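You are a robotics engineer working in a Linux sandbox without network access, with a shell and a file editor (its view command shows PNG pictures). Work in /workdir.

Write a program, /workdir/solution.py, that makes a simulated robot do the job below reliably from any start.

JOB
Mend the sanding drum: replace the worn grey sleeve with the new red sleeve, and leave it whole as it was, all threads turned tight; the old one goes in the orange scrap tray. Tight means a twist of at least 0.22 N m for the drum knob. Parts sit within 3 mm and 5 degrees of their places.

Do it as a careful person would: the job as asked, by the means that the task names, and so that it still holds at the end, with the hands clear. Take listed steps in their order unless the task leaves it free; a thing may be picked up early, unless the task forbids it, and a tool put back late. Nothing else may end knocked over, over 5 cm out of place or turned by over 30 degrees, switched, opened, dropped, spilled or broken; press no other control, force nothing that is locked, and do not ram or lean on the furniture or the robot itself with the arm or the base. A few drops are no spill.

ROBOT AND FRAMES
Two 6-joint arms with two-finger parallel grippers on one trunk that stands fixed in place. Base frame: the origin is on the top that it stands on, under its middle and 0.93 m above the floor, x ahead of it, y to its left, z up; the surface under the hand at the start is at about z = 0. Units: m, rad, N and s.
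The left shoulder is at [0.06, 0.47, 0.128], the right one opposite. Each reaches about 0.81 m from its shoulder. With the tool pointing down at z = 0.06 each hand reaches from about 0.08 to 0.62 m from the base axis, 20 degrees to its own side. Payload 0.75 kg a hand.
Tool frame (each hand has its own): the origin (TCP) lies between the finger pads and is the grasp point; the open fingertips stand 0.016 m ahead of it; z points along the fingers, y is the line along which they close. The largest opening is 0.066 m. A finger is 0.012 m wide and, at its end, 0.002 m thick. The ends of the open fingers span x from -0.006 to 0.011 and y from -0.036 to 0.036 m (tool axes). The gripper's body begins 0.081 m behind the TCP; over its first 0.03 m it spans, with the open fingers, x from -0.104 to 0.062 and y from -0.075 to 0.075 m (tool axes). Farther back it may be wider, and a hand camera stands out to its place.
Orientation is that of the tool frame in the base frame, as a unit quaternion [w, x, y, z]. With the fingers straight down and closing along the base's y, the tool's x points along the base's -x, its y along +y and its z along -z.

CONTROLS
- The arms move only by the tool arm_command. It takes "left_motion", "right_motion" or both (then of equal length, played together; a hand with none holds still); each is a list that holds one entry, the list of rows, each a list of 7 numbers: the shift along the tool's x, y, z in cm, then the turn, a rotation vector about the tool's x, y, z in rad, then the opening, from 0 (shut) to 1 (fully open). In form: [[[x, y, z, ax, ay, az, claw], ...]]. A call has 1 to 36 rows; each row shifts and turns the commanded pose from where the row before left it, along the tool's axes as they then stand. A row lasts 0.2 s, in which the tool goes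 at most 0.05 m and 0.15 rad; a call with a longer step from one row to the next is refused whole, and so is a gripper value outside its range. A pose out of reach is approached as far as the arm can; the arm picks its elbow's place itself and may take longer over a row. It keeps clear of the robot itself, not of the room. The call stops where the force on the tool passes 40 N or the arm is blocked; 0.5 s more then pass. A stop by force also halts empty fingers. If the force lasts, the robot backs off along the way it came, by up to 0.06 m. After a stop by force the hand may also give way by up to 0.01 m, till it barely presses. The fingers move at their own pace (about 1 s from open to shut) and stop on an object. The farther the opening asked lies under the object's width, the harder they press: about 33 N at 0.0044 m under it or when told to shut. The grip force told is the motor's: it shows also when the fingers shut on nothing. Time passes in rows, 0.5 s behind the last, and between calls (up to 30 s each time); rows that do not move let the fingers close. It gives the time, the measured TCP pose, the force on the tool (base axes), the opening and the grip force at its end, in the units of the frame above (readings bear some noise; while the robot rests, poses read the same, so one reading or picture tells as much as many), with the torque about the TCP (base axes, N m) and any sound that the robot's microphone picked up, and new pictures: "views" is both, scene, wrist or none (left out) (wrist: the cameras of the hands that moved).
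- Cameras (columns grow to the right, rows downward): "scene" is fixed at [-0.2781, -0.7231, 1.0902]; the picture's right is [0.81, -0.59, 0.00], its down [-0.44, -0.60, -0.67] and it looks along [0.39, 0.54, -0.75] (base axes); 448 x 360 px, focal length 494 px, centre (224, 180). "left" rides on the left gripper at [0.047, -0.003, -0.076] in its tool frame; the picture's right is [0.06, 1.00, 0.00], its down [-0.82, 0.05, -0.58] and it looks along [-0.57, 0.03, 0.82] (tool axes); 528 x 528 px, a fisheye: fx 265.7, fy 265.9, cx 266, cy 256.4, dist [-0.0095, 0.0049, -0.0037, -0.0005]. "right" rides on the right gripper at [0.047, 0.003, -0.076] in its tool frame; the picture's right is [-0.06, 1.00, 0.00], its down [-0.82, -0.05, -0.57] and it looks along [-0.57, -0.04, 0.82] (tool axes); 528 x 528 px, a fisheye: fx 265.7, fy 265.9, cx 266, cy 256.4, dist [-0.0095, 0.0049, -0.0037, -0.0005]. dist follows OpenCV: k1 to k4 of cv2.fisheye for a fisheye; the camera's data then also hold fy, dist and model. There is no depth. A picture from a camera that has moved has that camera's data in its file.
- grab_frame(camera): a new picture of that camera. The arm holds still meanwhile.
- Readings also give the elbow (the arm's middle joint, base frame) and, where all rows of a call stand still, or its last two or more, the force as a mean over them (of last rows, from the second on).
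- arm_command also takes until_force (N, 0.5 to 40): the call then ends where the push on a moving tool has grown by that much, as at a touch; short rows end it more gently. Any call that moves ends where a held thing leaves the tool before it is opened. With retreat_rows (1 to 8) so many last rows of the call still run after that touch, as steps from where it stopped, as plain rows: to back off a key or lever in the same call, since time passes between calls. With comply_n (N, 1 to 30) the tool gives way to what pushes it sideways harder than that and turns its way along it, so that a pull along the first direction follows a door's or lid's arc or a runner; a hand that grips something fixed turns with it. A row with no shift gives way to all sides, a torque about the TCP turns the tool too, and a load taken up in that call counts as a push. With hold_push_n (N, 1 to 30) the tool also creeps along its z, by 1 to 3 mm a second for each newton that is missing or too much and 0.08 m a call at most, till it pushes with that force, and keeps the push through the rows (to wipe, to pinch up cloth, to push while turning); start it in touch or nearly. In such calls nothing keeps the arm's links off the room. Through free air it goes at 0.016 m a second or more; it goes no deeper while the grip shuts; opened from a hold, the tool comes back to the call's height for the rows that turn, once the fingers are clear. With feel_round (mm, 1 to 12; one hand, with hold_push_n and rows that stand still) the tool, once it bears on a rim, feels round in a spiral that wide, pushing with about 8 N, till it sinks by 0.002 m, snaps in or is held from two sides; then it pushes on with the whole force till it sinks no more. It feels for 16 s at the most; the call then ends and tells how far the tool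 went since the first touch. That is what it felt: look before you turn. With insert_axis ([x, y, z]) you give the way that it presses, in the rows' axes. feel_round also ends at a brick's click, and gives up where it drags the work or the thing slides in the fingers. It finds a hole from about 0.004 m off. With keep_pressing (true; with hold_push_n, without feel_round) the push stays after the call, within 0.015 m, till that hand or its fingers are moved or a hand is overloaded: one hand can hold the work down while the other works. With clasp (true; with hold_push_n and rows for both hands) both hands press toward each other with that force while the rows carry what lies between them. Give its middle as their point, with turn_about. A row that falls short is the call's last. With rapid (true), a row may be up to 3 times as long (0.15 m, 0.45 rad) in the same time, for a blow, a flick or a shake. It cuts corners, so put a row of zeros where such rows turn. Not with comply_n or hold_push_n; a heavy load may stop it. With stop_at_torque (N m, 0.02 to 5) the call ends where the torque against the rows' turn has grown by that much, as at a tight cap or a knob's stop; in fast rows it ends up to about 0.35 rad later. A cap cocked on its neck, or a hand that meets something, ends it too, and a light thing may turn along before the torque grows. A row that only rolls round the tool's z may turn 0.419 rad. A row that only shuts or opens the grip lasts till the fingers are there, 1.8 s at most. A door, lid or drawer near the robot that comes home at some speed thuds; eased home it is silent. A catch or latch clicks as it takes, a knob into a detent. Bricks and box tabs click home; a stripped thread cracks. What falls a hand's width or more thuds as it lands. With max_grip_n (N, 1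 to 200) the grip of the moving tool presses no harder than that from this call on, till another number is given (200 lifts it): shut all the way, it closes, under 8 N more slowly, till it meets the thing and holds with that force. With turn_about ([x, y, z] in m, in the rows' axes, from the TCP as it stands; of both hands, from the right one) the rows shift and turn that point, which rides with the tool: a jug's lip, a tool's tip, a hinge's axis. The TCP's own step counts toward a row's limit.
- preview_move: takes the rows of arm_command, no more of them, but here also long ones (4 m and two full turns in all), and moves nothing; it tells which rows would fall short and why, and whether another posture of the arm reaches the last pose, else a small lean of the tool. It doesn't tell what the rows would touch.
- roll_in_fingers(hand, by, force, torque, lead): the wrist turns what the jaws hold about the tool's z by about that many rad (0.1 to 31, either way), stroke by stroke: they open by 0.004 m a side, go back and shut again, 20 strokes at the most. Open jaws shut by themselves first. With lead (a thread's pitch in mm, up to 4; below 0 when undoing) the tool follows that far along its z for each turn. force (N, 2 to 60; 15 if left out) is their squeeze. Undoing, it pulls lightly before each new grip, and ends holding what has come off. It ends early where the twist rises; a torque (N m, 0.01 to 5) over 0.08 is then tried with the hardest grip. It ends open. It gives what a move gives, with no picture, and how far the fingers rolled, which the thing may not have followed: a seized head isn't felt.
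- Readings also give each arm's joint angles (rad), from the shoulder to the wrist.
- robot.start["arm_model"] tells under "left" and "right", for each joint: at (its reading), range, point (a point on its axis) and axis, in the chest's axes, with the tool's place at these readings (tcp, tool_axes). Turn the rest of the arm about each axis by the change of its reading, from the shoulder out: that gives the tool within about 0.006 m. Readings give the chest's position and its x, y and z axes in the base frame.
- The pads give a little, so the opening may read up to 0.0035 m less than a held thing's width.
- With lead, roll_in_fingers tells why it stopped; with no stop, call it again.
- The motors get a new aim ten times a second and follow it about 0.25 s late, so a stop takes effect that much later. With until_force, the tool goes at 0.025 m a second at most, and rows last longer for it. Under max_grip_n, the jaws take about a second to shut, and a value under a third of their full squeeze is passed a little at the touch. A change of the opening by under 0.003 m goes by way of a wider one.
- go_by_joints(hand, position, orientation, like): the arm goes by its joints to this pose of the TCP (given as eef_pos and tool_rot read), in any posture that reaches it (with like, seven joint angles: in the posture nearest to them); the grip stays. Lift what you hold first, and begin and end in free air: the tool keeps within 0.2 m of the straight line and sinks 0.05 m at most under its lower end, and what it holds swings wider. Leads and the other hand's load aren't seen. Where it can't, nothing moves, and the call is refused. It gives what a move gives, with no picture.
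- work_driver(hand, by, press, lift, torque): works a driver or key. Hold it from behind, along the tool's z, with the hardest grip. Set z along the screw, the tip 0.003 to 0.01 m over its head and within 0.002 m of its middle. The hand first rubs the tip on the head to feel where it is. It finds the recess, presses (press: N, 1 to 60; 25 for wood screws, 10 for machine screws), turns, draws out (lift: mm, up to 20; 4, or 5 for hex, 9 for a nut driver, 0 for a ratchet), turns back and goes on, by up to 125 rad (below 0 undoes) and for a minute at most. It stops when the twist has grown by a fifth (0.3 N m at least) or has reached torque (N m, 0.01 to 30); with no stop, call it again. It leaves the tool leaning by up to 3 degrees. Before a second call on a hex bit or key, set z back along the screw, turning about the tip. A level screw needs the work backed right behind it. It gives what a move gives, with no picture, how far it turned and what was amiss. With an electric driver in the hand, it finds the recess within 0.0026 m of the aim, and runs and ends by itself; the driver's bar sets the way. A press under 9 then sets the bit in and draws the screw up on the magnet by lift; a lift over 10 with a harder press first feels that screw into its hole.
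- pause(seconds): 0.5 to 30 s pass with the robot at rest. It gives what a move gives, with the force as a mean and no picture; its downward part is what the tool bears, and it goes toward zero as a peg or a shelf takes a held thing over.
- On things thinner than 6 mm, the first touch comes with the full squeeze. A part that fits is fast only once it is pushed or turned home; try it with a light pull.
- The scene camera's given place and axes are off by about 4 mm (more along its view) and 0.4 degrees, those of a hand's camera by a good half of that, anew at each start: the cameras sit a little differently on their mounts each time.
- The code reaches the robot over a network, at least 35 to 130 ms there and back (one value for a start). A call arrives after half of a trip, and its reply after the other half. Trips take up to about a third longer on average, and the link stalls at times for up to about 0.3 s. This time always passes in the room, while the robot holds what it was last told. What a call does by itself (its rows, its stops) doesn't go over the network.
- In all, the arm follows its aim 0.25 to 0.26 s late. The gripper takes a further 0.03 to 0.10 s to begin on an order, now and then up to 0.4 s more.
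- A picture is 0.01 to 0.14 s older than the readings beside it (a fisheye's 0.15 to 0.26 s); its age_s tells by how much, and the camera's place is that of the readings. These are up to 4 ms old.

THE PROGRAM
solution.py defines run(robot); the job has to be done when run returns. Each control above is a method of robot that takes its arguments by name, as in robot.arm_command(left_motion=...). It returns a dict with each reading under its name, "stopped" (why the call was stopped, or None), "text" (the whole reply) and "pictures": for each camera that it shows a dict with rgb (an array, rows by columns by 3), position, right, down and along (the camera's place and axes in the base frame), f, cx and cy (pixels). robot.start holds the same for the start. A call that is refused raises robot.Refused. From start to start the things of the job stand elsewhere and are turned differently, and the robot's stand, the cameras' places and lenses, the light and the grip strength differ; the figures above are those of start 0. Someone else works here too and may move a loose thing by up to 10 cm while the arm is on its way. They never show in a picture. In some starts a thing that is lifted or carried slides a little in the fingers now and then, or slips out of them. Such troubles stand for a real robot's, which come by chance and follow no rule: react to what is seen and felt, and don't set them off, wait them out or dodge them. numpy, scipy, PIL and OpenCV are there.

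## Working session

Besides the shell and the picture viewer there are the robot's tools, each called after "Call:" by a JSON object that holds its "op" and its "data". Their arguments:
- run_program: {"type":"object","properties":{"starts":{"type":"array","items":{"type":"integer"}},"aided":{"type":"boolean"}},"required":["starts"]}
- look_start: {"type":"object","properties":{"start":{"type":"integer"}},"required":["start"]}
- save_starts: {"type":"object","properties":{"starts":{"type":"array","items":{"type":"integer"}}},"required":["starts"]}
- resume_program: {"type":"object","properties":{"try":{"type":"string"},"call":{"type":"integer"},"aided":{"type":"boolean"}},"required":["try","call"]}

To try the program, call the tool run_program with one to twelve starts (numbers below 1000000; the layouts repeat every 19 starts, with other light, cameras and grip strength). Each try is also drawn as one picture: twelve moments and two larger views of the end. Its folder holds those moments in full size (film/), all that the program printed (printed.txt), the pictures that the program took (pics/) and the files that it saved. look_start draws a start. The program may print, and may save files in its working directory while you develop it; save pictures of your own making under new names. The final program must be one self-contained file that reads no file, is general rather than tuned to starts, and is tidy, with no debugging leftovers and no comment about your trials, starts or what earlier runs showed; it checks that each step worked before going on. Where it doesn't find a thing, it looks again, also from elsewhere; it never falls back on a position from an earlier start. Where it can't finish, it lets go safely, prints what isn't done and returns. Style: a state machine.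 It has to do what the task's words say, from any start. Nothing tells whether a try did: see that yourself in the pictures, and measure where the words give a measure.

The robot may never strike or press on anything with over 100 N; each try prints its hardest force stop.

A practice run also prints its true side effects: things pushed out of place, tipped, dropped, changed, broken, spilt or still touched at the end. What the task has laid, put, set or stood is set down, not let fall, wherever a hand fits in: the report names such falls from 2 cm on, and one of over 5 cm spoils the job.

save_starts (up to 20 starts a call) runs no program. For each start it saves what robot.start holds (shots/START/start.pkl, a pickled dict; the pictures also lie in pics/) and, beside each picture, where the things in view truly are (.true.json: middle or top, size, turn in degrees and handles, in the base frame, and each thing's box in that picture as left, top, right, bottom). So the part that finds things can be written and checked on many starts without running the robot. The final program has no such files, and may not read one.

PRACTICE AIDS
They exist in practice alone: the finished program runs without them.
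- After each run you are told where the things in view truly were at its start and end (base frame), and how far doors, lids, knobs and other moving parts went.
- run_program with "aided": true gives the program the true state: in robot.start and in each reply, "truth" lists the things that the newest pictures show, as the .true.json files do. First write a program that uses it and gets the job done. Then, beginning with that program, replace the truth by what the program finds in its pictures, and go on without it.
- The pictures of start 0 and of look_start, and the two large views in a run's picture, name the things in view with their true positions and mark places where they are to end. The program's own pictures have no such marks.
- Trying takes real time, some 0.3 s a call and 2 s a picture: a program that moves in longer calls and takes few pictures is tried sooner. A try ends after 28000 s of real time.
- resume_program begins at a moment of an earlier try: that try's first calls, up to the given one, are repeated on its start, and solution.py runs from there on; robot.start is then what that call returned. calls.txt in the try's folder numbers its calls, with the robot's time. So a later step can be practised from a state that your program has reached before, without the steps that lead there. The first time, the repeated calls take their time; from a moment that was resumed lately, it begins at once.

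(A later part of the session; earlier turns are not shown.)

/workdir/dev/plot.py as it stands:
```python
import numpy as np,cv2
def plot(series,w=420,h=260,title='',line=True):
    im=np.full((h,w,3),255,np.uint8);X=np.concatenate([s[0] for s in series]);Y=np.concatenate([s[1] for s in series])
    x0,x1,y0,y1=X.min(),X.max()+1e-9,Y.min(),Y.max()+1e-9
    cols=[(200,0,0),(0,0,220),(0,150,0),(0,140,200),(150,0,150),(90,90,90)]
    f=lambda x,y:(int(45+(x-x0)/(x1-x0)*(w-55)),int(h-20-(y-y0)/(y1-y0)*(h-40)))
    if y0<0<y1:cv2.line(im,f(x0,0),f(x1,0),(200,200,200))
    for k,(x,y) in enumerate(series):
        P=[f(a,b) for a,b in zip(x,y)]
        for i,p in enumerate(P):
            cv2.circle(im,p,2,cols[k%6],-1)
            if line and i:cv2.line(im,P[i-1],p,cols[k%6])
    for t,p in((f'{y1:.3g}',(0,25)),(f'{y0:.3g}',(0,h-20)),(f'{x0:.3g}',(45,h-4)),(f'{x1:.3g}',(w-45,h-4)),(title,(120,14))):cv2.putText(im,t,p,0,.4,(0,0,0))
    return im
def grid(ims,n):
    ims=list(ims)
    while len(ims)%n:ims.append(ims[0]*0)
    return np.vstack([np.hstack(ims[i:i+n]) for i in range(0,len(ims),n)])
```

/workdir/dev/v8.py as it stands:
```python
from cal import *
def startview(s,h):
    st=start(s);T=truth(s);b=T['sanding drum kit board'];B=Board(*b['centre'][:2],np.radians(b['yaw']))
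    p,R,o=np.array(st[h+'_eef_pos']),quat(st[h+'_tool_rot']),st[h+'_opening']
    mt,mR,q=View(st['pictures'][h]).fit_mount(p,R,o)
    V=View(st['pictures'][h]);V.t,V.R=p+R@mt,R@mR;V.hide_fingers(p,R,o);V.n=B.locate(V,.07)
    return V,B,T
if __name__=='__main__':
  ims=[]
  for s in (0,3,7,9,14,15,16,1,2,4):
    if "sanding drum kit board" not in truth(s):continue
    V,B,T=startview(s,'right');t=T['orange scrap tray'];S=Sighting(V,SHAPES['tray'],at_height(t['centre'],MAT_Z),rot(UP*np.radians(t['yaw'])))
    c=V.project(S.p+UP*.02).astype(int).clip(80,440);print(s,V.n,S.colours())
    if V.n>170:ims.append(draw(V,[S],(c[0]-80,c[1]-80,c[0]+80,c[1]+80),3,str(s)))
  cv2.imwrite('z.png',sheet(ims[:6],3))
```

```bash
cd /workdir && cut -c1-230 runs/015*/log.txt | head -230
```

```text
== find_board None t=0 real=0
      jaws 0.066 0.0661 p [273.6, 98.9, 286.0]
      jaws 0.066 0.066 p [330.1, -453.0, 286.2]
== survey None t=20 real=37
  [0] t29 r n 257 p [294.3, -101.7, 292.6] ax [0.7 0.5] yaw 0 off [0.2, 1.4, 3.3] [ 2.  -1.2 -3.2] o 0.066 F [6.4, 10.9, 7.3] elb 0.913
      SEARCH stand 0.86 {'blue': 0.71} x1.00 [273.2, 11.0, 7.4] tilt 0 err [0.2, 0.9, -4.1] T[0.273, 0.013, 0.079] -82.0 tilt 0
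      on knob 0.91 {'black': 0.68, 'brass': 0.63} x1.00 [273.1, 12.6, 132.4] tilt 0 err [-0.2, 2.5, -2.1] T[0.273, 0.013, 0.146] -82.0 tilt 0 rise 0.1
      stack ['grey', 'yellow', 'washer', 'knob']
      SEARCH red 0.80 {'red': 0.69, 'tan': 0.44} x1.00 [208.9, 157.0, 8.1] tilt 0 err [1.1, 3.8, -2.9] T[0.212, 0.158, 0.03] -149.0 tilt 0
      SEARCH tray 0.93 {'orange': 0.6, 'not orange': 0.86} x1.00 [268.1, -174.2, 15.2] tilt 0 err [-2.0, 1.9, 4.2] T[0.264, -0.173, 0.025] -88.0 tilt 0
== plan None t=29 real=53
      leg knob left c1.9 lean 0.0 [0. 0.] [0.2936 0.2067 0.011 ]
== unscrew knob t=38 real=61
      jaws 0.056 0.056 p [328.1, 453.1, 295.0]
  [1] t44 l n 230 p [275.7, 8.6, 205.1] ax [-0.3  1.3] yaw 0 off [2.3, 2.3, 1.2] [3.1 1.  1.2] o 0.056 F [-5.5, 11.2, -5.7] elb 0.801
      sight stand 0.88 {'blue': 0.89, 'grey': 0.37, 'yellow': 0.13, 'steel': 0.87} x1.00 [273.1, 10.0, 11.8] tilt 0 err [-0.6, 0.1, 0.3] T[0.273, 0.013, 0.079] -82.0 tilt 0
      sight red 0.72 {'red': 0.68, 'tan': 0.51} x1.00 [208.5, 155.5, 9.9] tilt 0 err [0.7, 2.4, -1.1] T[0.212, 0.158, 0.03] -149.0 tilt 0
      sight tray 0.97 {'orange': 0.73, 'not orange': 0.65} x1.00 [268.3, -175.1, 12.6] tilt 0 err [-1.8, 0.9, 1.6] T[0.264, -0.173, 0.025] -88.0 tilt 0
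      roll 3.53 j6 -2.423 T 0.02 o 0.056 p [274.6, 7.0, 203.0]
  [2] t49 l n 154 p [274.3, 6.7, 180.6] ax [-0.8  1.1] yaw 157 off [5.3, 2.8, 1.0] [2.9 1.2 0.7] o 0.056 F [5.6, -11.4, 4.2] elb 0.939
      sight stand 0.83 {'blue': 0.67, 'grey': 0.55, 'yellow': 0.36, 'steel': 0.34} x1.00 [272.7, 9.1, 11.1] tilt 0 err [-0.7, -1.0, -0.4] T[0.273, 0.013, 0.079] -82.0 tilt 0
      on knob 0.97 {'black': 0.7, 'brass': 0.74} x1.00 [271.9, 8.9, 134.1] tilt 1 err [-1.2, -1.2, -0.4] T[0.273, 0.013, 0.146] -82.0 tilt 0 rise -0.9
      jaws 0.0375 0.037 p [273.0, 9.0, 164.3]
      roll -5.34 j6 2.948 T 0.03 o 0.0374 p [272.9, 8.4, 164.4]
== unscrew knob t=63 real=102
      jaws 0.056 0.0555 p [273.1, 8.6, 164.2]
      roll 5.38 j6 -2.431 T 0.05 o 0.0555 p [273.0, 10.2, 162.4]
  [3] t68 l n 110 p [272.3, 9.2, 162.3] ax [-0.1  0.3] yaw 157 off [5.9, 1.8, 0.9] [2.9 1.4 0.7] o 0.0555 F [-0.3, -1.4, 1.2] elb 1.061
      sight stand 0.78 {'blue': 0.7, 'grey': 0.63, 'yellow': 0.41, 'steel': 0.27} x1.00 [272.6, 8.2, 11.1] tilt 0 err [-1.0, -2.1, -0.4] T[0.273, 0.013, 0.079] -81.0 tilt 0
      on knob 0.90 {'black': 0.63, 'brass': 0.73} x1.00 [271.5, 7.9, 135.3] tilt 1 err [-1.7, -2.3, -0.2] T[0.273, 0.013, 0.147] -145.0 tilt 0 rise 0.2
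      jaws 0.0375 0.0374 p [272.5, 7.0, 164.3]
      roll -5.4 j6 2.939 T 0.06 o 0.0385 p [272.1, 7.3, 165.9]
== unscrew knob t=80 real=132
      jaws 0.056 0.0555 p [271.7, 7.5, 166.2]
      roll 5.37 j6 -2.426 T 0.02 o 0.0555 p [271.3, 7.5, 167.9]
  [4] t85 l n 120 p [272.1, 8.2, 167.7] ax [ 0.  -0.5] yaw 157 off [5.5, 2.8, 0.7] [3.  1.4 0.7] o 0.0555 F [3.1, -7.8, 1.6] elb 1.054
      sight stand 0.82 {'blue': 0.68, 'grey': 0.59, 'yellow': 0.4, 'steel': 0.33} x1.00 [272.8, 8.6, 11.2] tilt 0 err [-0.6, -1.6, -0.3] T[0.273, 0.013, 0.079] -81.0 tilt 0
      on knob 0.96 {'black': 0.69, 'brass': 0.77} x1.00 [272.2, 8.5, 136.3] tilt 1 err [-1.0, -1.7, -0.2] T[0.273, 0.013, 0.148] 148.0 tilt 0 rise 1.1
      jaws 0.0375 0.0379 p [273.0, 6.7, 165.1]
      roll -5.5 j6 2.948 T 0.09 o 0.0386 p [273.8, 7.3, 165.0]
== unscrew knob t=94 real=161
      jaws 0.056 0.0556 p [273.8, 7.0, 164.8]
      roll 5.38 j6 -2.426 T 0.03 o 0.0556 p [272.3, 5.9, 164.3]
  [5] t99 l n 108 p [272.1, 6.1, 164.3] ax [-0.2 -0.4] yaw 157 off [5.3, 2.6, 0.7] [2.9 1.2 0.5] o 0.0556 F [-0.1, -1.9, 3.2] elb 1.049
      sight stand 0.76 {'blue': 0.68, 'grey': 0.59, 'yellow': 0.42, 'steel': 0.36} x1.00 [273.2, 8.8, 9.5] tilt 0 err [-0.7, -1.4, -2.0] T[0.273, 0.013, 0.079] -81.0 tilt 0
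      on knob 0.96 {'black': 0.65, 'brass': 0.75} x1.00 [272.1, 8.4, 137.3] tilt 1 err [-1.1, -1.8, -0.2] T[0.273, 0.013, 0.149] 61.0 tilt 0 rise 3.9
      jaws 0.0375 0.0376 p [272.6, 8.0, 165.7]
      roll -4.94 j6 2.936 T 0.05 o 0.0398 p [273.0, 8.6, 166.3]
== unscrew knob t=110 real=186
      jaws 0.056 0.0561 p [273.2, 7.7, 166.3]
      roll 5.37 j6 -2.414 T 0.03 o 0.0561 p [273.2, 8.2, 168.9]
  [6] t115 l n 130 p [272.9, 8.5, 168.9] ax [ 0.4 -0.3] yaw 158 off [4.8, 2.5, 0.7] [2.9 1.3 0.7] o 0.0561 F [3.8, -6.2, 2.6] elb 1.045
      sight stand 0.81 {'blue': 0.68, 'grey': 0.54, 'yellow': 0.38, 'steel': 0.38} x1.00 [272.7, 8.9, 11.3] tilt 0 err [-0.8, -1.2, -0.2] T[0.273, 0.013, 0.079] -81.0 tilt 0
      on knob 0.95 {'black': 0.68, 'brass': 0.75} x1.00 [271.9, 8.9, 138.0] tilt 1 err [-1.3, -1.3, -0.5] T[0.273, 0.013, 0.15] -54.0 tilt 0 rise 2.7
      jaws 0.0375 0.0378 p [273.8, 9.8, 165.8]
      roll -4.85 j6 2.941 T 0.05 o 0.0382 p [272.5, 7.7, 167.8]
== unscrew knob t=128 real=217
      jaws 0.056 0.0562 p [273.2, 8.1, 167.6]
      roll 5.37 j6 -2.417 T 0.03 o 0.0562 p [273.7, 9.1, 169.0]
  [7] t133 l n 126 p [273.9, 9.1, 169.0] ax [ 0.3 -0.1] yaw 158 off [4.9, 2.7, 0.7] [2.9 1.2 0.8] o 0.0562 F [-0.1, -1.5, -0.7] elb 1.04
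      sight stand 0.82 {'blue': 0.69, 'grey': 0.56, 'yellow': 0.41, 'steel': 0.36} x1.00 [272.6, 9.1, 11.2] tilt 0 err [-0.8, -1.0, -0.3] T[0.273, 0.013, 0.079] -81.0 tilt 0
      on knob 0.93 {'black': 0.65, 'brass': 0.74} x1.00 [271.8, 9.0, 138.9] tilt 1 err [-1.4, -1.1, -0.6] T[0.273, 0.013, 0.151] -150.0 tilt 0 rise 3.7
      jaws 0.0375 0.0373 p [272.9, 9.4, 168.5]
      roll -5.47 j6 2.941 T 0.05 o 0.0378 p [272.8, 9.2, 166.5]
== unscrew knob t=141 real=240
      jaws 0.056 0.0557 p [273.1, 9.5, 166.4]
      roll 5.38 j6 -2.423 T 0.04 o 0.0557 p [271.9, 10.4, 166.0]
  [8] t146 l n 108 p [272.0, 10.1, 165.9] ax [-0.7  0.5] yaw 158 off [5.2, 2.7, 0.6] [2.8 1.2 0.6] o 0.0557 F [-4.2, 10.2, -4.0] elb 1.042
      sight stand 0.83 {'blue': 0.68, 'grey': 0.59, 'yellow': 0.41, 'steel': 0.4} x1.00 [272.8, 9.1, 11.1] tilt 0 err [-0.6, -1.1, -0.4] T[0.273, 0.013, 0.079] -81.0 tilt 0
      on knob 0.91 {'black': 0.65, 'brass': 0.72} x1.00 [272.1, 8.8, 140.0] tilt 1 err [-1.1, -1.3, -0.5] T[0.273, 0.013, 0.152] 154.0 tilt 0 rise 5.0
      jaws 0.0375 0.0376 p [273.3, 9.4, 170.0]
      roll -5.41 j6 2.948 T 0.0 o 0.037 p [273.8, 8.6, 173.7]
== unscrew knob t=158 real=268
      jaws 0.056 0.0559 p [274.0, 8.7, 174.1]
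      roll 5.38 j6 -2.421 T 0.03 o 0.0559 p [273.4, 9.1, 174.2]
  [9] t163 l n 139 p [273.2, 9.0, 174.4] ax [ 0.3 -0.2] yaw 158 off [5.2, 2.5, 0.8] [2.9 1.2 0.7] o 0.0559 F [5.1, -9.3, 2.5] elb 1.026
      sight stand 0.83 {'blue': 0.67, 'grey': 0.62, 'yellow': 0.36, 'steel': 0.42} x1.00 [272.8, 9.1, 10.6] tilt 0 err [-0.7, -1.1, -0.9] T[0.273, 0.013, 0.079] -81.0 tilt 0
      on knob 0.95 {'black': 0.68, 'brass': 0.76} x1.00 [271.9, 8.9, 140.8] tilt 1 err [-1.3, -1.3, -0.7] T[0.273, 0.013, 0.153] 48.0 tilt 0 rise 6.2
      jaws 0 0.0345 p [271.7, 8.7, 169.5]
      roll -5.16 j6 2.939 T 0.06 o 0.0345 p [273.0, 9.0, 170.3]
  [10] t177 l n 172 p [273.0, 9.2, 179.2] ax [-0.2  0. ] yaw 105 off [5.2, 3.2, 1.0] [2.8 1.4 0.9] o 0.0345 F [-4.4, 9.7, -4.1] elb 1.002
      held knob 0.98 {'black': 0.79, 'brass': 0.79} x0.82 [272.9, 8.9, 151.0] tilt 1 err [-0.3, -0.3, -0.5] T[0.273, 0.012, 0.163] -17.0 tilt 0 in tool [0.3, 0.0, 28.1]
      sight stand 0.78 {'blue': 0.7, 'grey': 0.45, 'yellow': 0.34, 'steel': 0.42} x0.72 [273.6, 9.9, 10.8] tilt 0 err [0.2, -0.4, -0.7] T[0.273, 0.013, 0.079] -81.0 tilt 0
      offset [-0.5, -0.6, 140.2]
== lift knob t=177 real=307
  [11] t179 l n 176 p [273.1, 9.4, 183.0] ax [-0.4  0.1] yaw 105 off [5.6, 3.5, 1.2] [2.8 1.4 0.9] o 0.0345 F [-5.1, 10.3, -3.9] elb 0.988
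      held knob 0.95 {'black': 0.78, 'brass': 0.78} x0.83 [272.9, 9.2, 154.7] tilt 1 err [0.7, 0.1, 0.2] T[0.272, 0.012, 0.166] -17.0 tilt 0 in tool [0.2, 0.1, 28.2]
== deliver knob t=179 real=313
  [12] t185 l n 148 p [286.2, 207.4, 215.6] ax [-0.  -1.3] yaw 0 off [-0.9, -1.3, 1.4] [3.2 1.  0.3] o 0.0345 F [4.7, -5.6, 1.3] elb 1.689
      held knob 0.97 {'black': 0.92, 'brass': 0.84} x0.83 [285.9, 206.9, 187.4] tilt 1 err [0.7, -0.5, -0.1] T[0.291, 0.21, 0.199] -122.0 tilt 1 in tool [0.3, 0.1, 28.2]
      sight stand 0.77 {'blue': 0.81, 'grey': 0.68, 'yellow': 0.61, 'steel': 0.63} x1.00 [272.8, 9.6, 11.6] tilt 0 err [-0.9, -0.8, 0.1] T[0.273, 0.013, 0.079] -81.0 tilt 0
      sight red 0.76 {'red': 0.43, 'tan': 0.58} x1.00 [208.5, 153.3, 10.4] tilt 0 err [0.7, 0.2, -0.6] T[0.212, 0.158, 0.03] -149.0 tilt 0
== set_down knob t=185 real=324
  [13] t191 l n 49 p [292.0, 205.0, 53.5] ax [-0.8 -1. ] yaw -1 off [-0.0, -2.6, 1.5] [ 2.4  1.2 -0.8] o 0.0345 F [0.7, -1.0, 2.9] elb 2.03
      held knob 0.96 {'black': 0.92, 'brass': 0.84} x0.82 [291.2, 204.5, 25.5] tilt 1 err [2.2, -2.0, -0.0] T[0.295, 0.209, 0.037] -123.0 tilt 1 in tool [0.4, 0.0, 28.1]
      jaws 0.056 0.0554 p [293.1, 206.6, 36.7]
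  [14] t198 l n 84 p [291.2, 208.2, 94.9] ax [0.1 0.1] yaw 0 off [-0.3, -2.0, 1.8] [ 2.7  1.2 -0.5] o 0.0554 F [0.3, 0.1, -4.5] elb 1.97
      sight knob 1.00 {'black': 0.9, 'brass': 0.75} x1.00 [292.8, 205.6, 10.3] tilt 0 err [1.6, -1.2, -1.2] T[0.297, 0.209, 0.023] -122.0 tilt 0
== plan knob t=198 real=346
      leg washer left c1.9 lean 0.0 [0. 0.] [0.3947 0.1934 0.011 ]
== fetch washer t=198 real=347
      jaws 0.042 0.0414 p [292.0, 208.3, 96.0]
  [15] t205 l n 218 p [280.5, 8.4, 212.1] ax [0.5 0.3] yaw 2 off [1.9, 3.3, 1.8] [3.  0.8 1.2] o 0.0414 F [-6.1, 11.8, -5.5] elb 0.782
      sight stand 0.79 {'blue': 0.85, 'grey': 0.33, 'yellow': 0.07, 'steel': 0.9} x1.00 [273.3, 10.9, 12.0] tilt 0 err [-0.2, 1.0, 0.5] T[0.273, 0.013, 0.079] -81.0 tilt 0
      sight red 0.65 {'red': 0.69, 'tan': 0.5} x1.00 [208.5, 156.2, 9.5] tilt 0 err [0.7, 3.1, -1.5] T[0.212, 0.158, 0.03] -149.0 tilt 0
      sight tray 0.98 {'orange': 0.71, 'not orange': 0.62} x1.00 [268.4, -175.0, 12.2] tilt 0 err [-1.7, 1.1, 1.2] T[0.264, -0.173, 0.025] -88.0 tilt 0
      sight knob 0.89 {'black': 0.66, 'brass': 0.48} x1.00 [292.4, 209.1, 9.9] tilt 0 err [1.2, 2.3, -1.6] T[0.297, 0.209, 0.023] -122.0 tilt 0
  [16] t209 l n 140 p [276.1, 8.7, 151.9] ax [0.1 1.1] yaw 0 off [2.6, 2.7, 0.7] [3.1 1.  0.6] o 0.0414 F [5.6, -12.1, 2.4] elb 1.033
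      sight stand 0.84 {'blue': 0.87, 'grey': 0.38, 'yellow': 0.33, 'steel': 0.77} x0.95 [273.1, 10.1, 11.8] tilt 0 err [-0.5, 0.1, 0.3] T[0.273, 0.013, 0.079] -81.0 tilt 0
      jaws 0 0.0245 p [274.5, 9.9, 146.8]
== lift washer t=215 real=373
  [17] t218 l n 169 p [275.9, 9.6, 182.2] ax [-0.2 -0.2] yaw 1 off [2.3, 3.2, 1.0] [3.1 0.9 0.9] o 0.0245 F [-6.1, 10.2, -3.2] elb 0.958
      held washer 0.91 {'steel': 0.72} x0.74 [274.3, 9.3, 159.1] tilt 1 err [-0.1, 1.3, 1.1] T[0.274, 0.011, 0.164] -80.0 tilt 0 in tool [1.6, -0.2, 23.1]
== deliver washer t=218 real=381
  [18] t225 l n 139 p [394.1, 194.7, 210.9] ax [-1.2  1. ] yaw 0 off [-0.3, 0.6, -0.8] [3.4 1.5 0.8] o 0.0245 F [7.7, -6.9, 2.2] elb 1.29
      held washer 0.91 {'steel': 0.59} x0.75 [393.6, 195.0, 184.8] tilt 1 err [5.0, -1.8, -4.2] T[0.394, 0.196, 0.195] -81.0 tilt 1 in tool [-0.1, -0.2, 26.0]
      sight knob 0.87 {'black': 0.32, 'brass': 0.06} x1.00 [293.3, 207.0, 9.8] tilt 0 err [2.2, 0.2, -1.7] T[0.297, 0.209, 0.023] -122.0 tilt 0
== set_down washer t=225 real=394
  [19] t230 l n 37 p [393.9, 192.1, 50.5] ax [-2.3  0.7] yaw -1 off [-0.3, -0.1, -1.2] [ 3.1  1.9 -0. ] o 0.0245 F [1.0, -0.3, 2.3] elb 1.649
      held washer 0.96 {'steel': 0.55} x0.75 [391.4, 192.4, 27.4] tilt 2 err [3.0, -2.5, -1.6] T[0.394, 0.194, 0.035] -82.0 tilt 1 in tool [1.6, -0.0, 23.2]
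      jaws 0.042 0.0414 p [398.0, 193.5, 32.3]
  [20] t237 l n 57 p [397.0, 194.5, 90.9] ax [-0.1  0.3] yaw 0 off [-0.3, -0.1, -1.2] [3.2 1.9 0. ] o 0.0414 F [-0.9, -0.4, -3.8] elb 1.613
      sight washer 0.76 {'steel': 0.79} x1.00 [394.7, 193.3, 8.9] tilt 0 err [3.1, -1.5, -2.1] T[0.397, 0.194, 0.017] -81.0 tilt 0
== plan washer t=237 real=418
      leg yellow left c2.0 lean 0.0 [0. 0.] [0.2098 0.2613 0.011 ]
== fetch yellow t=237 real=418
      jaws 0.066 0.0656 p [397.6, 194.4, 92.1]
  [21] t244 l n 233 p [279.2, 7.8, 215.0] ax [ 0.6 -0.7] yaw 1 off [2.4, 3.0, 1.4] [3.1 0.9 1.2] o 0.0656 F [-5.0, 12.0, -5.0] elb 0.799
      sight stand 0.77 {'blue': 0.82, 'black': 0.46, 'grey': 0.27, 'tan': 0.39, 'yellow': 0.12} x1.00 [273.4, 10.4, 11.7] tilt 0 err [-0.2, 0.5, 0.2] T[0.273, 0.013, 0.079] -81.0 tilt 0
      sight red 0.69 {'red': 0.67, 'tan': 0.52} x1.00 [208.9, 155.8, 9.6] tilt 0 err [1.1, 2.7, -1.4] T[0.212, 0.158, 0.03] -149.0 tilt 0
      sight tray 0.99 {'orange': 0.7, 'not orange': 0.65} x1.00 [268.3, -175.4, 11.7] tilt 0 err [-1.8, 0.6, 0.7] T[0.264, -0.173, 0.025] -88.0 tilt 0
      sight knob 0.82 {'black': 0.66, 'brass': 0.5} x1.00 [292.4, 208.0, 10.5] tilt 0 err [1.2, 1.3, -1.0] T[0.297, 0.209, 0.023] -122.0 tilt 0
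  [22] t248 l n 132 p [276.2, 10.9, 144.5] ax [0.  0.4] yaw 0 off [2.9, 2.6, 0.8] [3.1 0.9 0.4] o 0.0656 F [4.9, -10.5, 1.9] elb 1.089
      sight stand 0.83 {'blue': 0.87, 'black': 0.68, 'grey': 0.36, 'tan': 0.38, 'yellow': 0.35} x1.00 [273.1, 10.1, 11.4] tilt 0 err [-0.2, 0.1, -0.1] T[0.273, 0.013, 0.079] -81.0 tilt 0
      jaws 0 0.0496 p [277.1, 10.5, 123.3]
== lift yellow t=255 real=445
  [23] t259 l n 166 p [277.4, 11.1, 173.0] ax [ 0.4 -0.1] yaw 1 off [1.9, 2.9, 1.0] [3.1 0.9 0.8] o 0.0496 F [-1.3, 2.2, -4.3] elb 0.997
      held yellow 0.95 {'yellow': 0.39, 'tan': 0.7} x0.82 [273.9, 10.9, 135.7] tilt 0 err [-0.5, 1.8, 0.7] T[0.274, 0.012, 0.154] -80.0 tilt 0 in tool [3.8, -0.1, 37.3]
== deliver yellow t=259 real=454
  [24] t266 l n 180 p [207.5, 262.0, 216.8] ax [ 0.4 -1.1] yaw 0 off [-1.0, -1.2, 1.1] [3.1 0.8 0.4] o 0.0496 F [3.7, -4.7, 1.8] elb 1.981
      held yellow 0.92 {'yellow': 0.33, 'tan': 0.66} x0.82 [204.1, 261.2, 179.3] tilt 1 err [0.5, 1.6, 1.3] T[0.211, 0.265, 0.197] -82.0 tilt 1 in tool [3.6, -0.1, 37.5]
      sight red 0.77 {'red': 0.54, 'tan': 0.58} x1.00 [209.0, 153.6, 10.7] tilt 0 err [1.2, 0.5, -0.3] T[0.212, 0.158, 0.03] -149.0 tilt 0
      sight washer 0.71 {'steel': 0.47} x0.75 [393.3, 193.0, 11.3] tilt 0 err [1.7, -1.9, 0.3] T[0.397, 0.194, 0.017] -81.0 tilt 0
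== set_down yellow t=266 real=469
  [25] t271 l n 103 p [212.4, 260.4, 57.7] ax [-1.9  0.3] yaw -2 off [-0.2, -2.7, 0.8] [ 2.4  1.1 -1.3] o 0.0496 F [-0.2, -0.1, 3.8] elb 2.339
      held yellow 0.95 {'yellow': 0.36, 'tan': 0.75} x0.82 [207.5, 260.6, 20.4] tilt 2 err [1.7, 0.4, 0.3] T[0.214, 0.265, 0.039] -83.0 tilt 2 in tool [3.7, -0.1, 37.5]
      jaws 0.066 0.0656 p [212.5, 260.9, 47.3]
  [26] t279 l n 150 p [211.5, 263.2, 104.8] ax [0.3 0.8] yaw 0 off [-0.6, -1.8, 1.0] [ 2.8  0.8 -0.8] o 0.0656 F [0.6, -0.4, -5.2] elb 2.264
      sight yellow 0.85 {'yellow': 0.22, 'tan': 0.76} x1.00 [209.2, 260.8, 10.6] tilt 0 err [1.7, 0.7, -0.4] T[0.215, 0.265, 0.03] -81.0 tilt 0
== plan yellow t=279 real=491
      leg grey right c0.4 lean 0.0 [0. 0.] tray
== fetch grey t=283 real=495
      jaws 0.066 0.066 p [325.0, -453.6, 293.1]
  [27] t289 r n 182 p [275.2, 11.6, 194.2] ax [-0.2 -1.5] yaw 0 off [-1.5, 3.4, 2.1] [ 1.9 -1.2 -3.2] o 0.066 F [-0.2, -2.0, 0.5] elb 0.496
      sight stand 0.77 {'blue': 0.89, 'black': 0.55, 'grey': 0.45, 'tan': 0.29} x1.00 [273.3, 10.4, 11.7] tilt 0 err [-0.4, 0.6, 0.2] T[0.273, 0.013, 0.079] -81.0 tilt 0
      sight red 0.85 {'red': 0.68, 'tan': 0.51} x1.00 [208.7, 155.6, 9.8] tilt 0 err [0.9, 2.5, -1.2] T[0.212, 0.158, 0.03] -149.0 tilt 0
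      sight tray 0.97 {'orange': 0.62, 'not orange': 0.68} x1.00 [268.4, -175.8, 11.6] tilt 0 err [-1.7, 0.3, 0.6] T[0.264, -0.173, 0.025] -88.0 tilt 0
      sight knob 0.94 {'black': 0.75, 'brass': 0.49} x1.00 [292.5, 208.2, 10.4] tilt 0 err [1.3, 1.4, -1.1] T[0.297, 0.209, 0.023] -122.0 tilt 0
  [28] t292 r n 100 p [275.4, 10.9, 114.3] ax [-0.   0.7] yaw -1 off [-1.7, 3.1, 2.3] [ 2.1 -1.2 -4.1] o 0.066 F [6.2, 13.9, 2.4] elb 0.963
      sight stand 0.72 {'blue': 0.9, 'black': 0.65, 'grey': 0.49, 'tan': 0.39} x0.99 [272.8, 10.8, 10.9] tilt 0 err [-0.4, 0.8, -0.6] T[0.273, 0.013, 0.079] -81.0 tilt 0
      jaws 0 0.0496 p [274.8, 10.8, 86.1]
== lift grey t=303 real=524
  [29] t308 r n 150 p [273.9, 7.0, 169.7] ax [-0.6 -0.7] yaw 0 off [-1.7, 2.8, 2.7] [ 2.1 -1.2 -3.7] o 0.0496 F [-6.0, -13.3, -5.8] elb 0.749
      held grey 0.92 {'grey': 0.39, 'tan': 0.71} x0.81 [271.9, 6.4, 131.2] tilt 1 err [-0.3, 0.6, 1.2] T[0.272, 0.009, 0.149] -80.0 tilt 1 in tool [1.6, -0.2, 38.5]
== deliver grey t=308 real=538
  [30] t314 r n 122 p [273.8, -174.7, 220.4] ax [0.7 1.8] yaw 0 off [0.4, 0.2, 2.7] [ 2.5 -1.2 -4. ] o 0.0496 F [4.2, 7.3, 2.9] elb 1.597
      held grey 0.94 {'grey': 0.48, 'tan': 0.71} x0.83 [272.4, -173.4, 178.3] tilt 2 err [-1.5, 1.0, 1.3] T[0.268, -0.172, 0.196] -81.0 tilt 2 in tool [2.0, -0.1, 42.2]
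      sight stand 0.76 {'blue': 0.8, 'black': 0.57} x1.00 [273.2, 10.6, 11.1] tilt 0 err [-0.3, 0.3, -0.4] T[0.273, 0.013, 0.079] -81.0 tilt 0
      sight tray 0.97 {'orange': 0.44, 'not orange': 0.74} x0.96 [268.5, -175.1, 12.4] tilt 0 err [-1.6, 1.0, 1.4] T[0.264, -0.173, 0.025] -88.0 tilt 0
== set_down grey t=314 real=552
  [31] t319 r n 83 p [270.4, -175.6, 68.4] ax [1.6 0.1] yaw -1 off [-0.3, -1.5, 2.1] [ 2.1 -1.3 -5. ] o 0.0496 F [1.2, 1.6, 3.5] elb 1.948
      held grey 0.95 {'grey': 0.42, 'tan': 0.46} x0.83 [269.6, -175.7, 26.2] tilt 0 err [-0.6, 0.4, 0.2] T[0.264, -0.173, 0.045] -82.0 tilt 0 in tool [2.0, -0.2, 42.1]
      jaws 0.066 0.0657 p [268.4, -175.0, 56.1]
  [32] t327 r n 150 p [266.2, -176.6, 113.7] ax [0.9 0.3] yaw 0 off [-0.1, -0.9, 2.3] [ 2.2 -1.3 -4.8] o 0.0657 F [0.1, 0.3, -5.7] elb 1.878
      sight grey 0.92 {'grey': 0.29, 'tan': 0.43} x1.00 [267.8, -174.7, 15.0] tilt 0 err [-1.2, 0.5, 0.0] T[0.263, -0.172, 0.034] -80.0 tilt 0
== plan grey t=327 real=575
      leg red left c0.0 lean 0.0 [0. 0.] stand
== fetch red t=332 real=580
      jaws 0.066 0.0656 p [332.2, 449.0, 288.3]
  [33] t336 l n 226 p [213.7, 156.4, 211.8] ax [0.8 0.8] yaw 1 off [1.0, 0.7, 1.7] [3.1 0.8 0.3] o 0.0656 F [-1.0, 5.1, -2.0] elb 1.679
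      SEARCH red None
## Trouble in fetch: the red is not where it was
== recover red t=336 real=589
      jaws 0.066 0.0656 p [213.3, 155.6, 212.1]
      jaws 0.066 0.0656 p [213.0, 156.6, 214.7]
== survey red t=342 real=593
  [34] t344 l n 231 p [293.0, 196.2, 291.9] ax [-0.2  0.4] yaw 1 off [-0.2, -1.4, 2.5] [3.3 1.  1.1] o 0.0656 F [-5.4, 4.8, -6.1] elb 1.346
      SEARCH stand 0.71 {'blue': 0.83} x1.00 [273.6, 9.5, 12.0] tilt 0 err [0.6, -0.4, 0.5] T[0.273, 0.013, 0.079] -81.0 tilt 0
      stack []
      SEARCH grey 0.57 {'grey': 0.35, 'tan': 0.53} x1.00 [208.9, 153.8, 10.2] tilt 0 err [-60.1, 328.9, -4.8] T[0.263, -0.172, 0.034] -80.0 tilt 0
      SEARCH red 0.82 {'red': 0.29, 'tan': 0.35} x0.72 [266.9, -175.9, 16.5] tilt 0 err [59.1, -329.2, 5.5] T[0.212, 0.158, 0.03] -149.0 tilt 0
      SEARCH yellow None
      SEARCH washer 0.90 {'steel': 0.88} x1.00 [394.5, 194.0, 9.8] tilt 0 err [2.9, -0.9, -1.2] T[0.397, 0.194, 0.017] -81.0 tilt 0
      SEARCH knob 0.93 {'black': 0.56, 'brass': 0.45} x1.00 [292.6, 206.6, 11.0] tilt 0 err [1.4, -0.1, -0.5] T[0.297, 0.209, 0.023] -122.0 tilt 0
      SEARCH tray 0.90 {'orange': 0.68, 'not orange': 0.55} x0.67 [268.7, -176.4, 10.7] tilt 0 err [-1.4, -0.3, -0.3] T[0.264, -0.173, 0.025] -88.0 tilt 0
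  [35] t364 r n 217 p [294.1, -100.3, 285.7] ax [ 0.5 -1.3] yaw 1 off [0.9, 1.1, 3.1] [ 2.1 -1.2 -3.1] o 0.0657 F [-6.6, -10.5, -7.1] elb 0.909
      SEARCH red 0.69 {'red': 0.23, 'tan': 0.41} x1.00 [267.9, -175.3, 14.6] tilt 0 err [60.1, -328.5, 3.6] T[0.212, 0.158, 0.03] -149.0 tilt 0
      SEARCH yellow None
      SEARCH tray 0.93 {'orange': 0.55, 'not orange': 0.84} x1.00 [268.4, -173.9, 15.2] tilt 0 err [-1.7, 2.2, 4.2] T[0.264, -0.173, 0.025] -88.0 tilt 0
  [36] t371 r n 195 p [396.0, -122.4, 291.5] ax [0.6 1.4] yaw 1 off [2.8, -1.1, 2.5] [ 2.3 -1.2 -2.9] o 0.0657 F [-5.0, -3.2, -5.0] elb 0.468
      SEARCH yellow None
  [37] t379 l n 192 p [391.8, 215.7, 288.7] ax [-0.3  0.6] yaw 0 off [-1.3, -1.8, 3.8] [3.2 1.2 1.4] o 0.0656 F [-7.7, 5.1, -6.6] elb 1.07
      SEARCH yellow None
  [38] t382 l n 250 p [227.5, 142.0, 285.6] ax [0.4 0.5] yaw 0 off [2.0, -0.0, 2.0] [3.3 0.9 1.1] o 0.0656 F [3.7, -7.3, 3.9] elb 1.344
      SEARCH yellow 0.64 {'yellow': 0.3, 'tan': 0.61} x1.00 [209.9, 260.9, 9.8] tilt 0 err [2.4, 0.8, -1.2] T[0.215, 0.265, 0.03] -81.0 tilt 0
== plan red t=382 real=658
      leg grey right c3.8 lean 0.45 [60.  0.] tray
== fetch grey t=388 real=663
      jaws 0.066 0.0657 p [327.7, -452.6, 288.2]
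  [39] t394 r n 163 p [203.7, 147.1, 207.4] ax [12.8 26.1] yaw 61 off [-6.3, 5.8, 2.4] [ 4.4 -1.7 -2.4] o 0.0657 F [-2.8, -14.5, -4.7] elb 0.461
      SEARCH grey None
## Trouble in fetch: the grey is not where it was
== recover grey t=394 real=673
      jaws 0.066 0.0657 p [203.4, 147.4, 207.8]
      jaws 0.066 0.0657 p [203.2, 148.6, 203.5]
== survey grey t=399 real=678
  [40] t403 r n 237 p [301.0, -103.5, 293.6] ax [ 1.2 -1.1] yaw 0 off [0.9, 1.3, 3.2] [ 2.1 -1.2 -3.1] o 0.0657 F [5.9, 10.3, 4.2] elb 0.871
      SEARCH stand 0.85 {'blue': 0.72} x1.00 [273.2, 10.8, 7.6] tilt 0 err [-0.1, 0.5, -3.9] T[0.273, 0.013, 0.079] -81.0 tilt 0
      stack []
      SEARCH grey None
      SEARCH red 0.84 {'red': 0.71, 'tan': 0.44} x0.75 [209.1, 155.8, 10.5] tilt 0 err [1.3, 2.7, -0.5] T[0.212, 0.158, 0.03] -149.0 tilt 0
      SEARCH yellow None
      SEARCH washer 0.83 {'steel': 0.83} x1.00 [393.6, 196.3, 10.8] tilt 0 err [2.0, 1.4, -0.2] T[0.397, 0.194, 0.017] -81.0 tilt 0
      SEARCH knob 0.92 {'black': 0.58, 'brass': 0.37} x1.00 [292.6, 208.0, 11.2] tilt 0 err [1.4, 1.2, -0.3] T[0.297, 0.209, 0.023] -122.0 tilt 0
      SEARCH tray 0.97 {'orange': 0.37, 'not orange': 0.74} x1.00 [268.7, -177.4, 8.5] tilt 0 err [-1.4, -1.4, -2.5] T[0.264, -0.173, 0.025] -88.0 tilt 0
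  [41] t421 l n 231 p [291.2, 196.4, 290.5] ax [0.6 0.6] yaw 0 off [-0.4, -1.7, 2.4] [3.4 0.9 1.1] o 0.0656 F [-4.8, 6.2, -4.8] elb 1.361
      SEARCH grey 0.57 {'grey': 0.4, 'tan': 0.55} x1.00 [209.1, 153.8, 13.0] tilt 0 err [-59.9, 328.9, -2.0] T[0.263, -0.172, 0.034] -80.0 tilt 0
      SEARCH red 0.83 {'red': 0.27, 'tan': 0.34} x0.72 [266.9, -175.5, 16.6] tilt 0 err [59.1, -328.7, 5.6] T[0.212, 0.158, 0.03] -149.0 tilt 0
      SEARCH yellow None
  [42] t428 l n 196 p [393.7, 217.7, 288.6] ax [-0.8 -0. ] yaw 0 off [-1.5, -1.3, 3.3] [3.2 1.2 1.4] o 0.0656 F [-8.1, 5.3, -5.8] elb 1.066
```

View /workdir/start0/pics/000_scene.png

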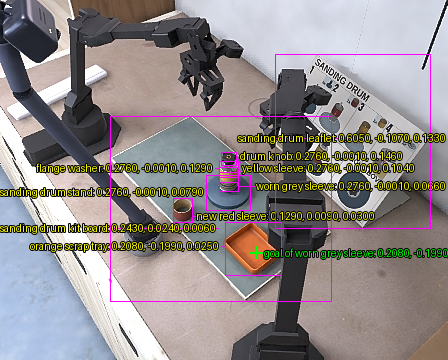

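```bash
cd /workdir/dev && cat ld.py common.py cal.py | head -120; cat v9.py
```

```text
import sys,glob,pickle,time,json
from common import start,truth,dots
from plot import grid as sheet
def build(*names):
    return ''.join(open(f).read() for f in sorted(glob.glob('/workdir/src/[0-9]*.py')) if not names or f.split('/')[-1][0] in names)
exec(compile(build(),'sol','exec'))
np.set_printoptions(linewidth=200,suppress=True,precision=4)
def quat(q): return Rotation.from_quat(np.roll(q,-1)).as_matrix()
def log(n): return pickle.load(open(sorted(glob.glob(f'/workdir/runs/{n:03d}_*'))[0]+'/log.pkl','rb'))
import pickle,json,numpy as np,cv2
from scipy.spatial.transform import Rotation as Rot
def start(s): return pickle.load(open(f'/workdir/shots/{s}/start.pkl','rb'))
def truth(s):
    T={}
    for c in ['scene','left','right']:
        for t in json.load(open(f'/workdir/shots/{s}/pics/000_{c}.true.json'))['things']: T[t['name']]=t
    return T
def camR(p):
    M=np.array([p['right'],p['down'],p['along']],float).T
    u,_,v=np.linalg.svd(M); return u@v
def projc(p,X):
    X=np.atleast_2d(X)
    if p.get('model')=='fisheye':
        r=np.hypot(X[:,0],X[:,1])+1e-12; th=np.arctan2(r,X[:,2]); k=p['dist']
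        td=th*(1+k[0]*th**2+k[1]*th**4+k[2]*th**6+k[3]*th**8)
        return np.c_[p['cx']+p['f']*td*X[:,0]/r,p['cy']+p['fy']*td*X[:,1]/r]
    return np.c_[p['cx']+p['f']*X[:,0]/X[:,2],p['cy']+p['f']*X[:,1]/X[:,2]]
def proj(p,X,R=None,t=None):
    R=camR(p) if R is None else R; t=np.array(p['position']) if t is None else t
    return projc(p,(np.atleast_2d(X)-t)@R)
def circ(c,r,z,n=90):
    a=np.linspace(0,2*np.pi,n,endpoint=False); return np.c_[c[0]+r*np.cos(a),c[1]+r*np.sin(a),np.full(n,z)]
def rect(c,size,yaw,z,n=60):
    a=np.radians(yaw);u=np.array([np.cos(a),np.sin(a),0])*size[0]/2;v=np.array([-np.sin(a),np.cos(a),0])*size[1]/2
    c=np.array([c[0],c[1],z]);K=[c+u+v,c+u-v,c-u-v,c-u+v,c+u+v]
    return np.vstack([np.linspace(K[i],K[i+1],n) for i in range(4)])
def dots(im,uv,col,k=1):
    for u,v in uv:
        x,y=int(round((u+.5)*k-.5)),int(round((v+.5)*k-.5))
        if 0<=x<im.shape[1] and 0<=y<im.shape[0]: cv2.circle(im,(x,y),1 if k>1 else 0,col,-1)
from ld import *
from scipy.optimize import least_squares
NM={'worn grey sleeve':'grey','new red sleeve':'red','yellow sleeve':'yellow','flange washer':'washer','drum knob':'knob','sanding drum stand':'stand'}
def mkview(L,i):
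    v=L['views'][i];V=View(v['pic']);V.t,V.R=v['t'],v['R'];V.hide_fingers(v['p'],v['Rt'],v['open']);V.n=Board(*L['b']).locate(V,.008)
    T={}
    for t in v['truth']:
        if t['name'] in NM:
            k=NM[t['name']];h=(BARE_STAND if k=='stand' else SHAPES[k]).height;T[k]=(np.array(t['centre'])-UP*h/2,rot(UP*np.radians(t['yaw'])))
    if 'stand' in T:T['stand'][0][2]=MAT_Z
    return V,T,v
def draw(V,sights,box=(150,50,390,290),k=2.2,txt=''):
    im=cv2.resize(((V.rgb[box[1]:box[3],box[0]:box[2],::-1]/255)**.8*255).astype(np.uint8),None,fx=k,fy=k,interpolation=cv2.INTER_CUBIC)
    for s in sights:
        P,_=s.edges();dots(im,V.project(P@s.R.T+s.p)-box[:2],(0,0,255),k)
    cv2.putText(im,txt,(4,14),0,.5,(255,0,0));return im
from v8 import *
for s in range(19):
  T=truth(s)
  if "sanding drum kit board" not in T:continue
  for h in('left','right'):
    V,B,T=startview(s,h)
    if V.n<150:continue
    out=[];t0=time.time();beh=[]
    for k,nm in(('stand','sanding drum stand'),('red','new red sleeve'),('tray','orange scrap tray')):
        F=find(V,SHAPES[k],B,beh)
        if k=='stand' and F:
            beh=[F[0]];hy=[Sighting(V,drum(x+['washer','knob']),F[0].p).search_level(.003) for x in(['grey','yellow'],['yellow','grey'])];out.append('hyp '+' '.join(f'{f.agree:.2f}/{f.match()[0]:.2f}' for f in hy))
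        out.append(k+' '+' '.join(f"{f.agree:.2f}/{f.match()[0]:.2f}"+(f"@{apart(f.p,T[nm]['centre'])*1000:.0f}" if nm else '') for f in F[:2 if nm else 1]))
    print(s,h[0],V.n,' | '.join(out),round(time.time()-t0,1))
```

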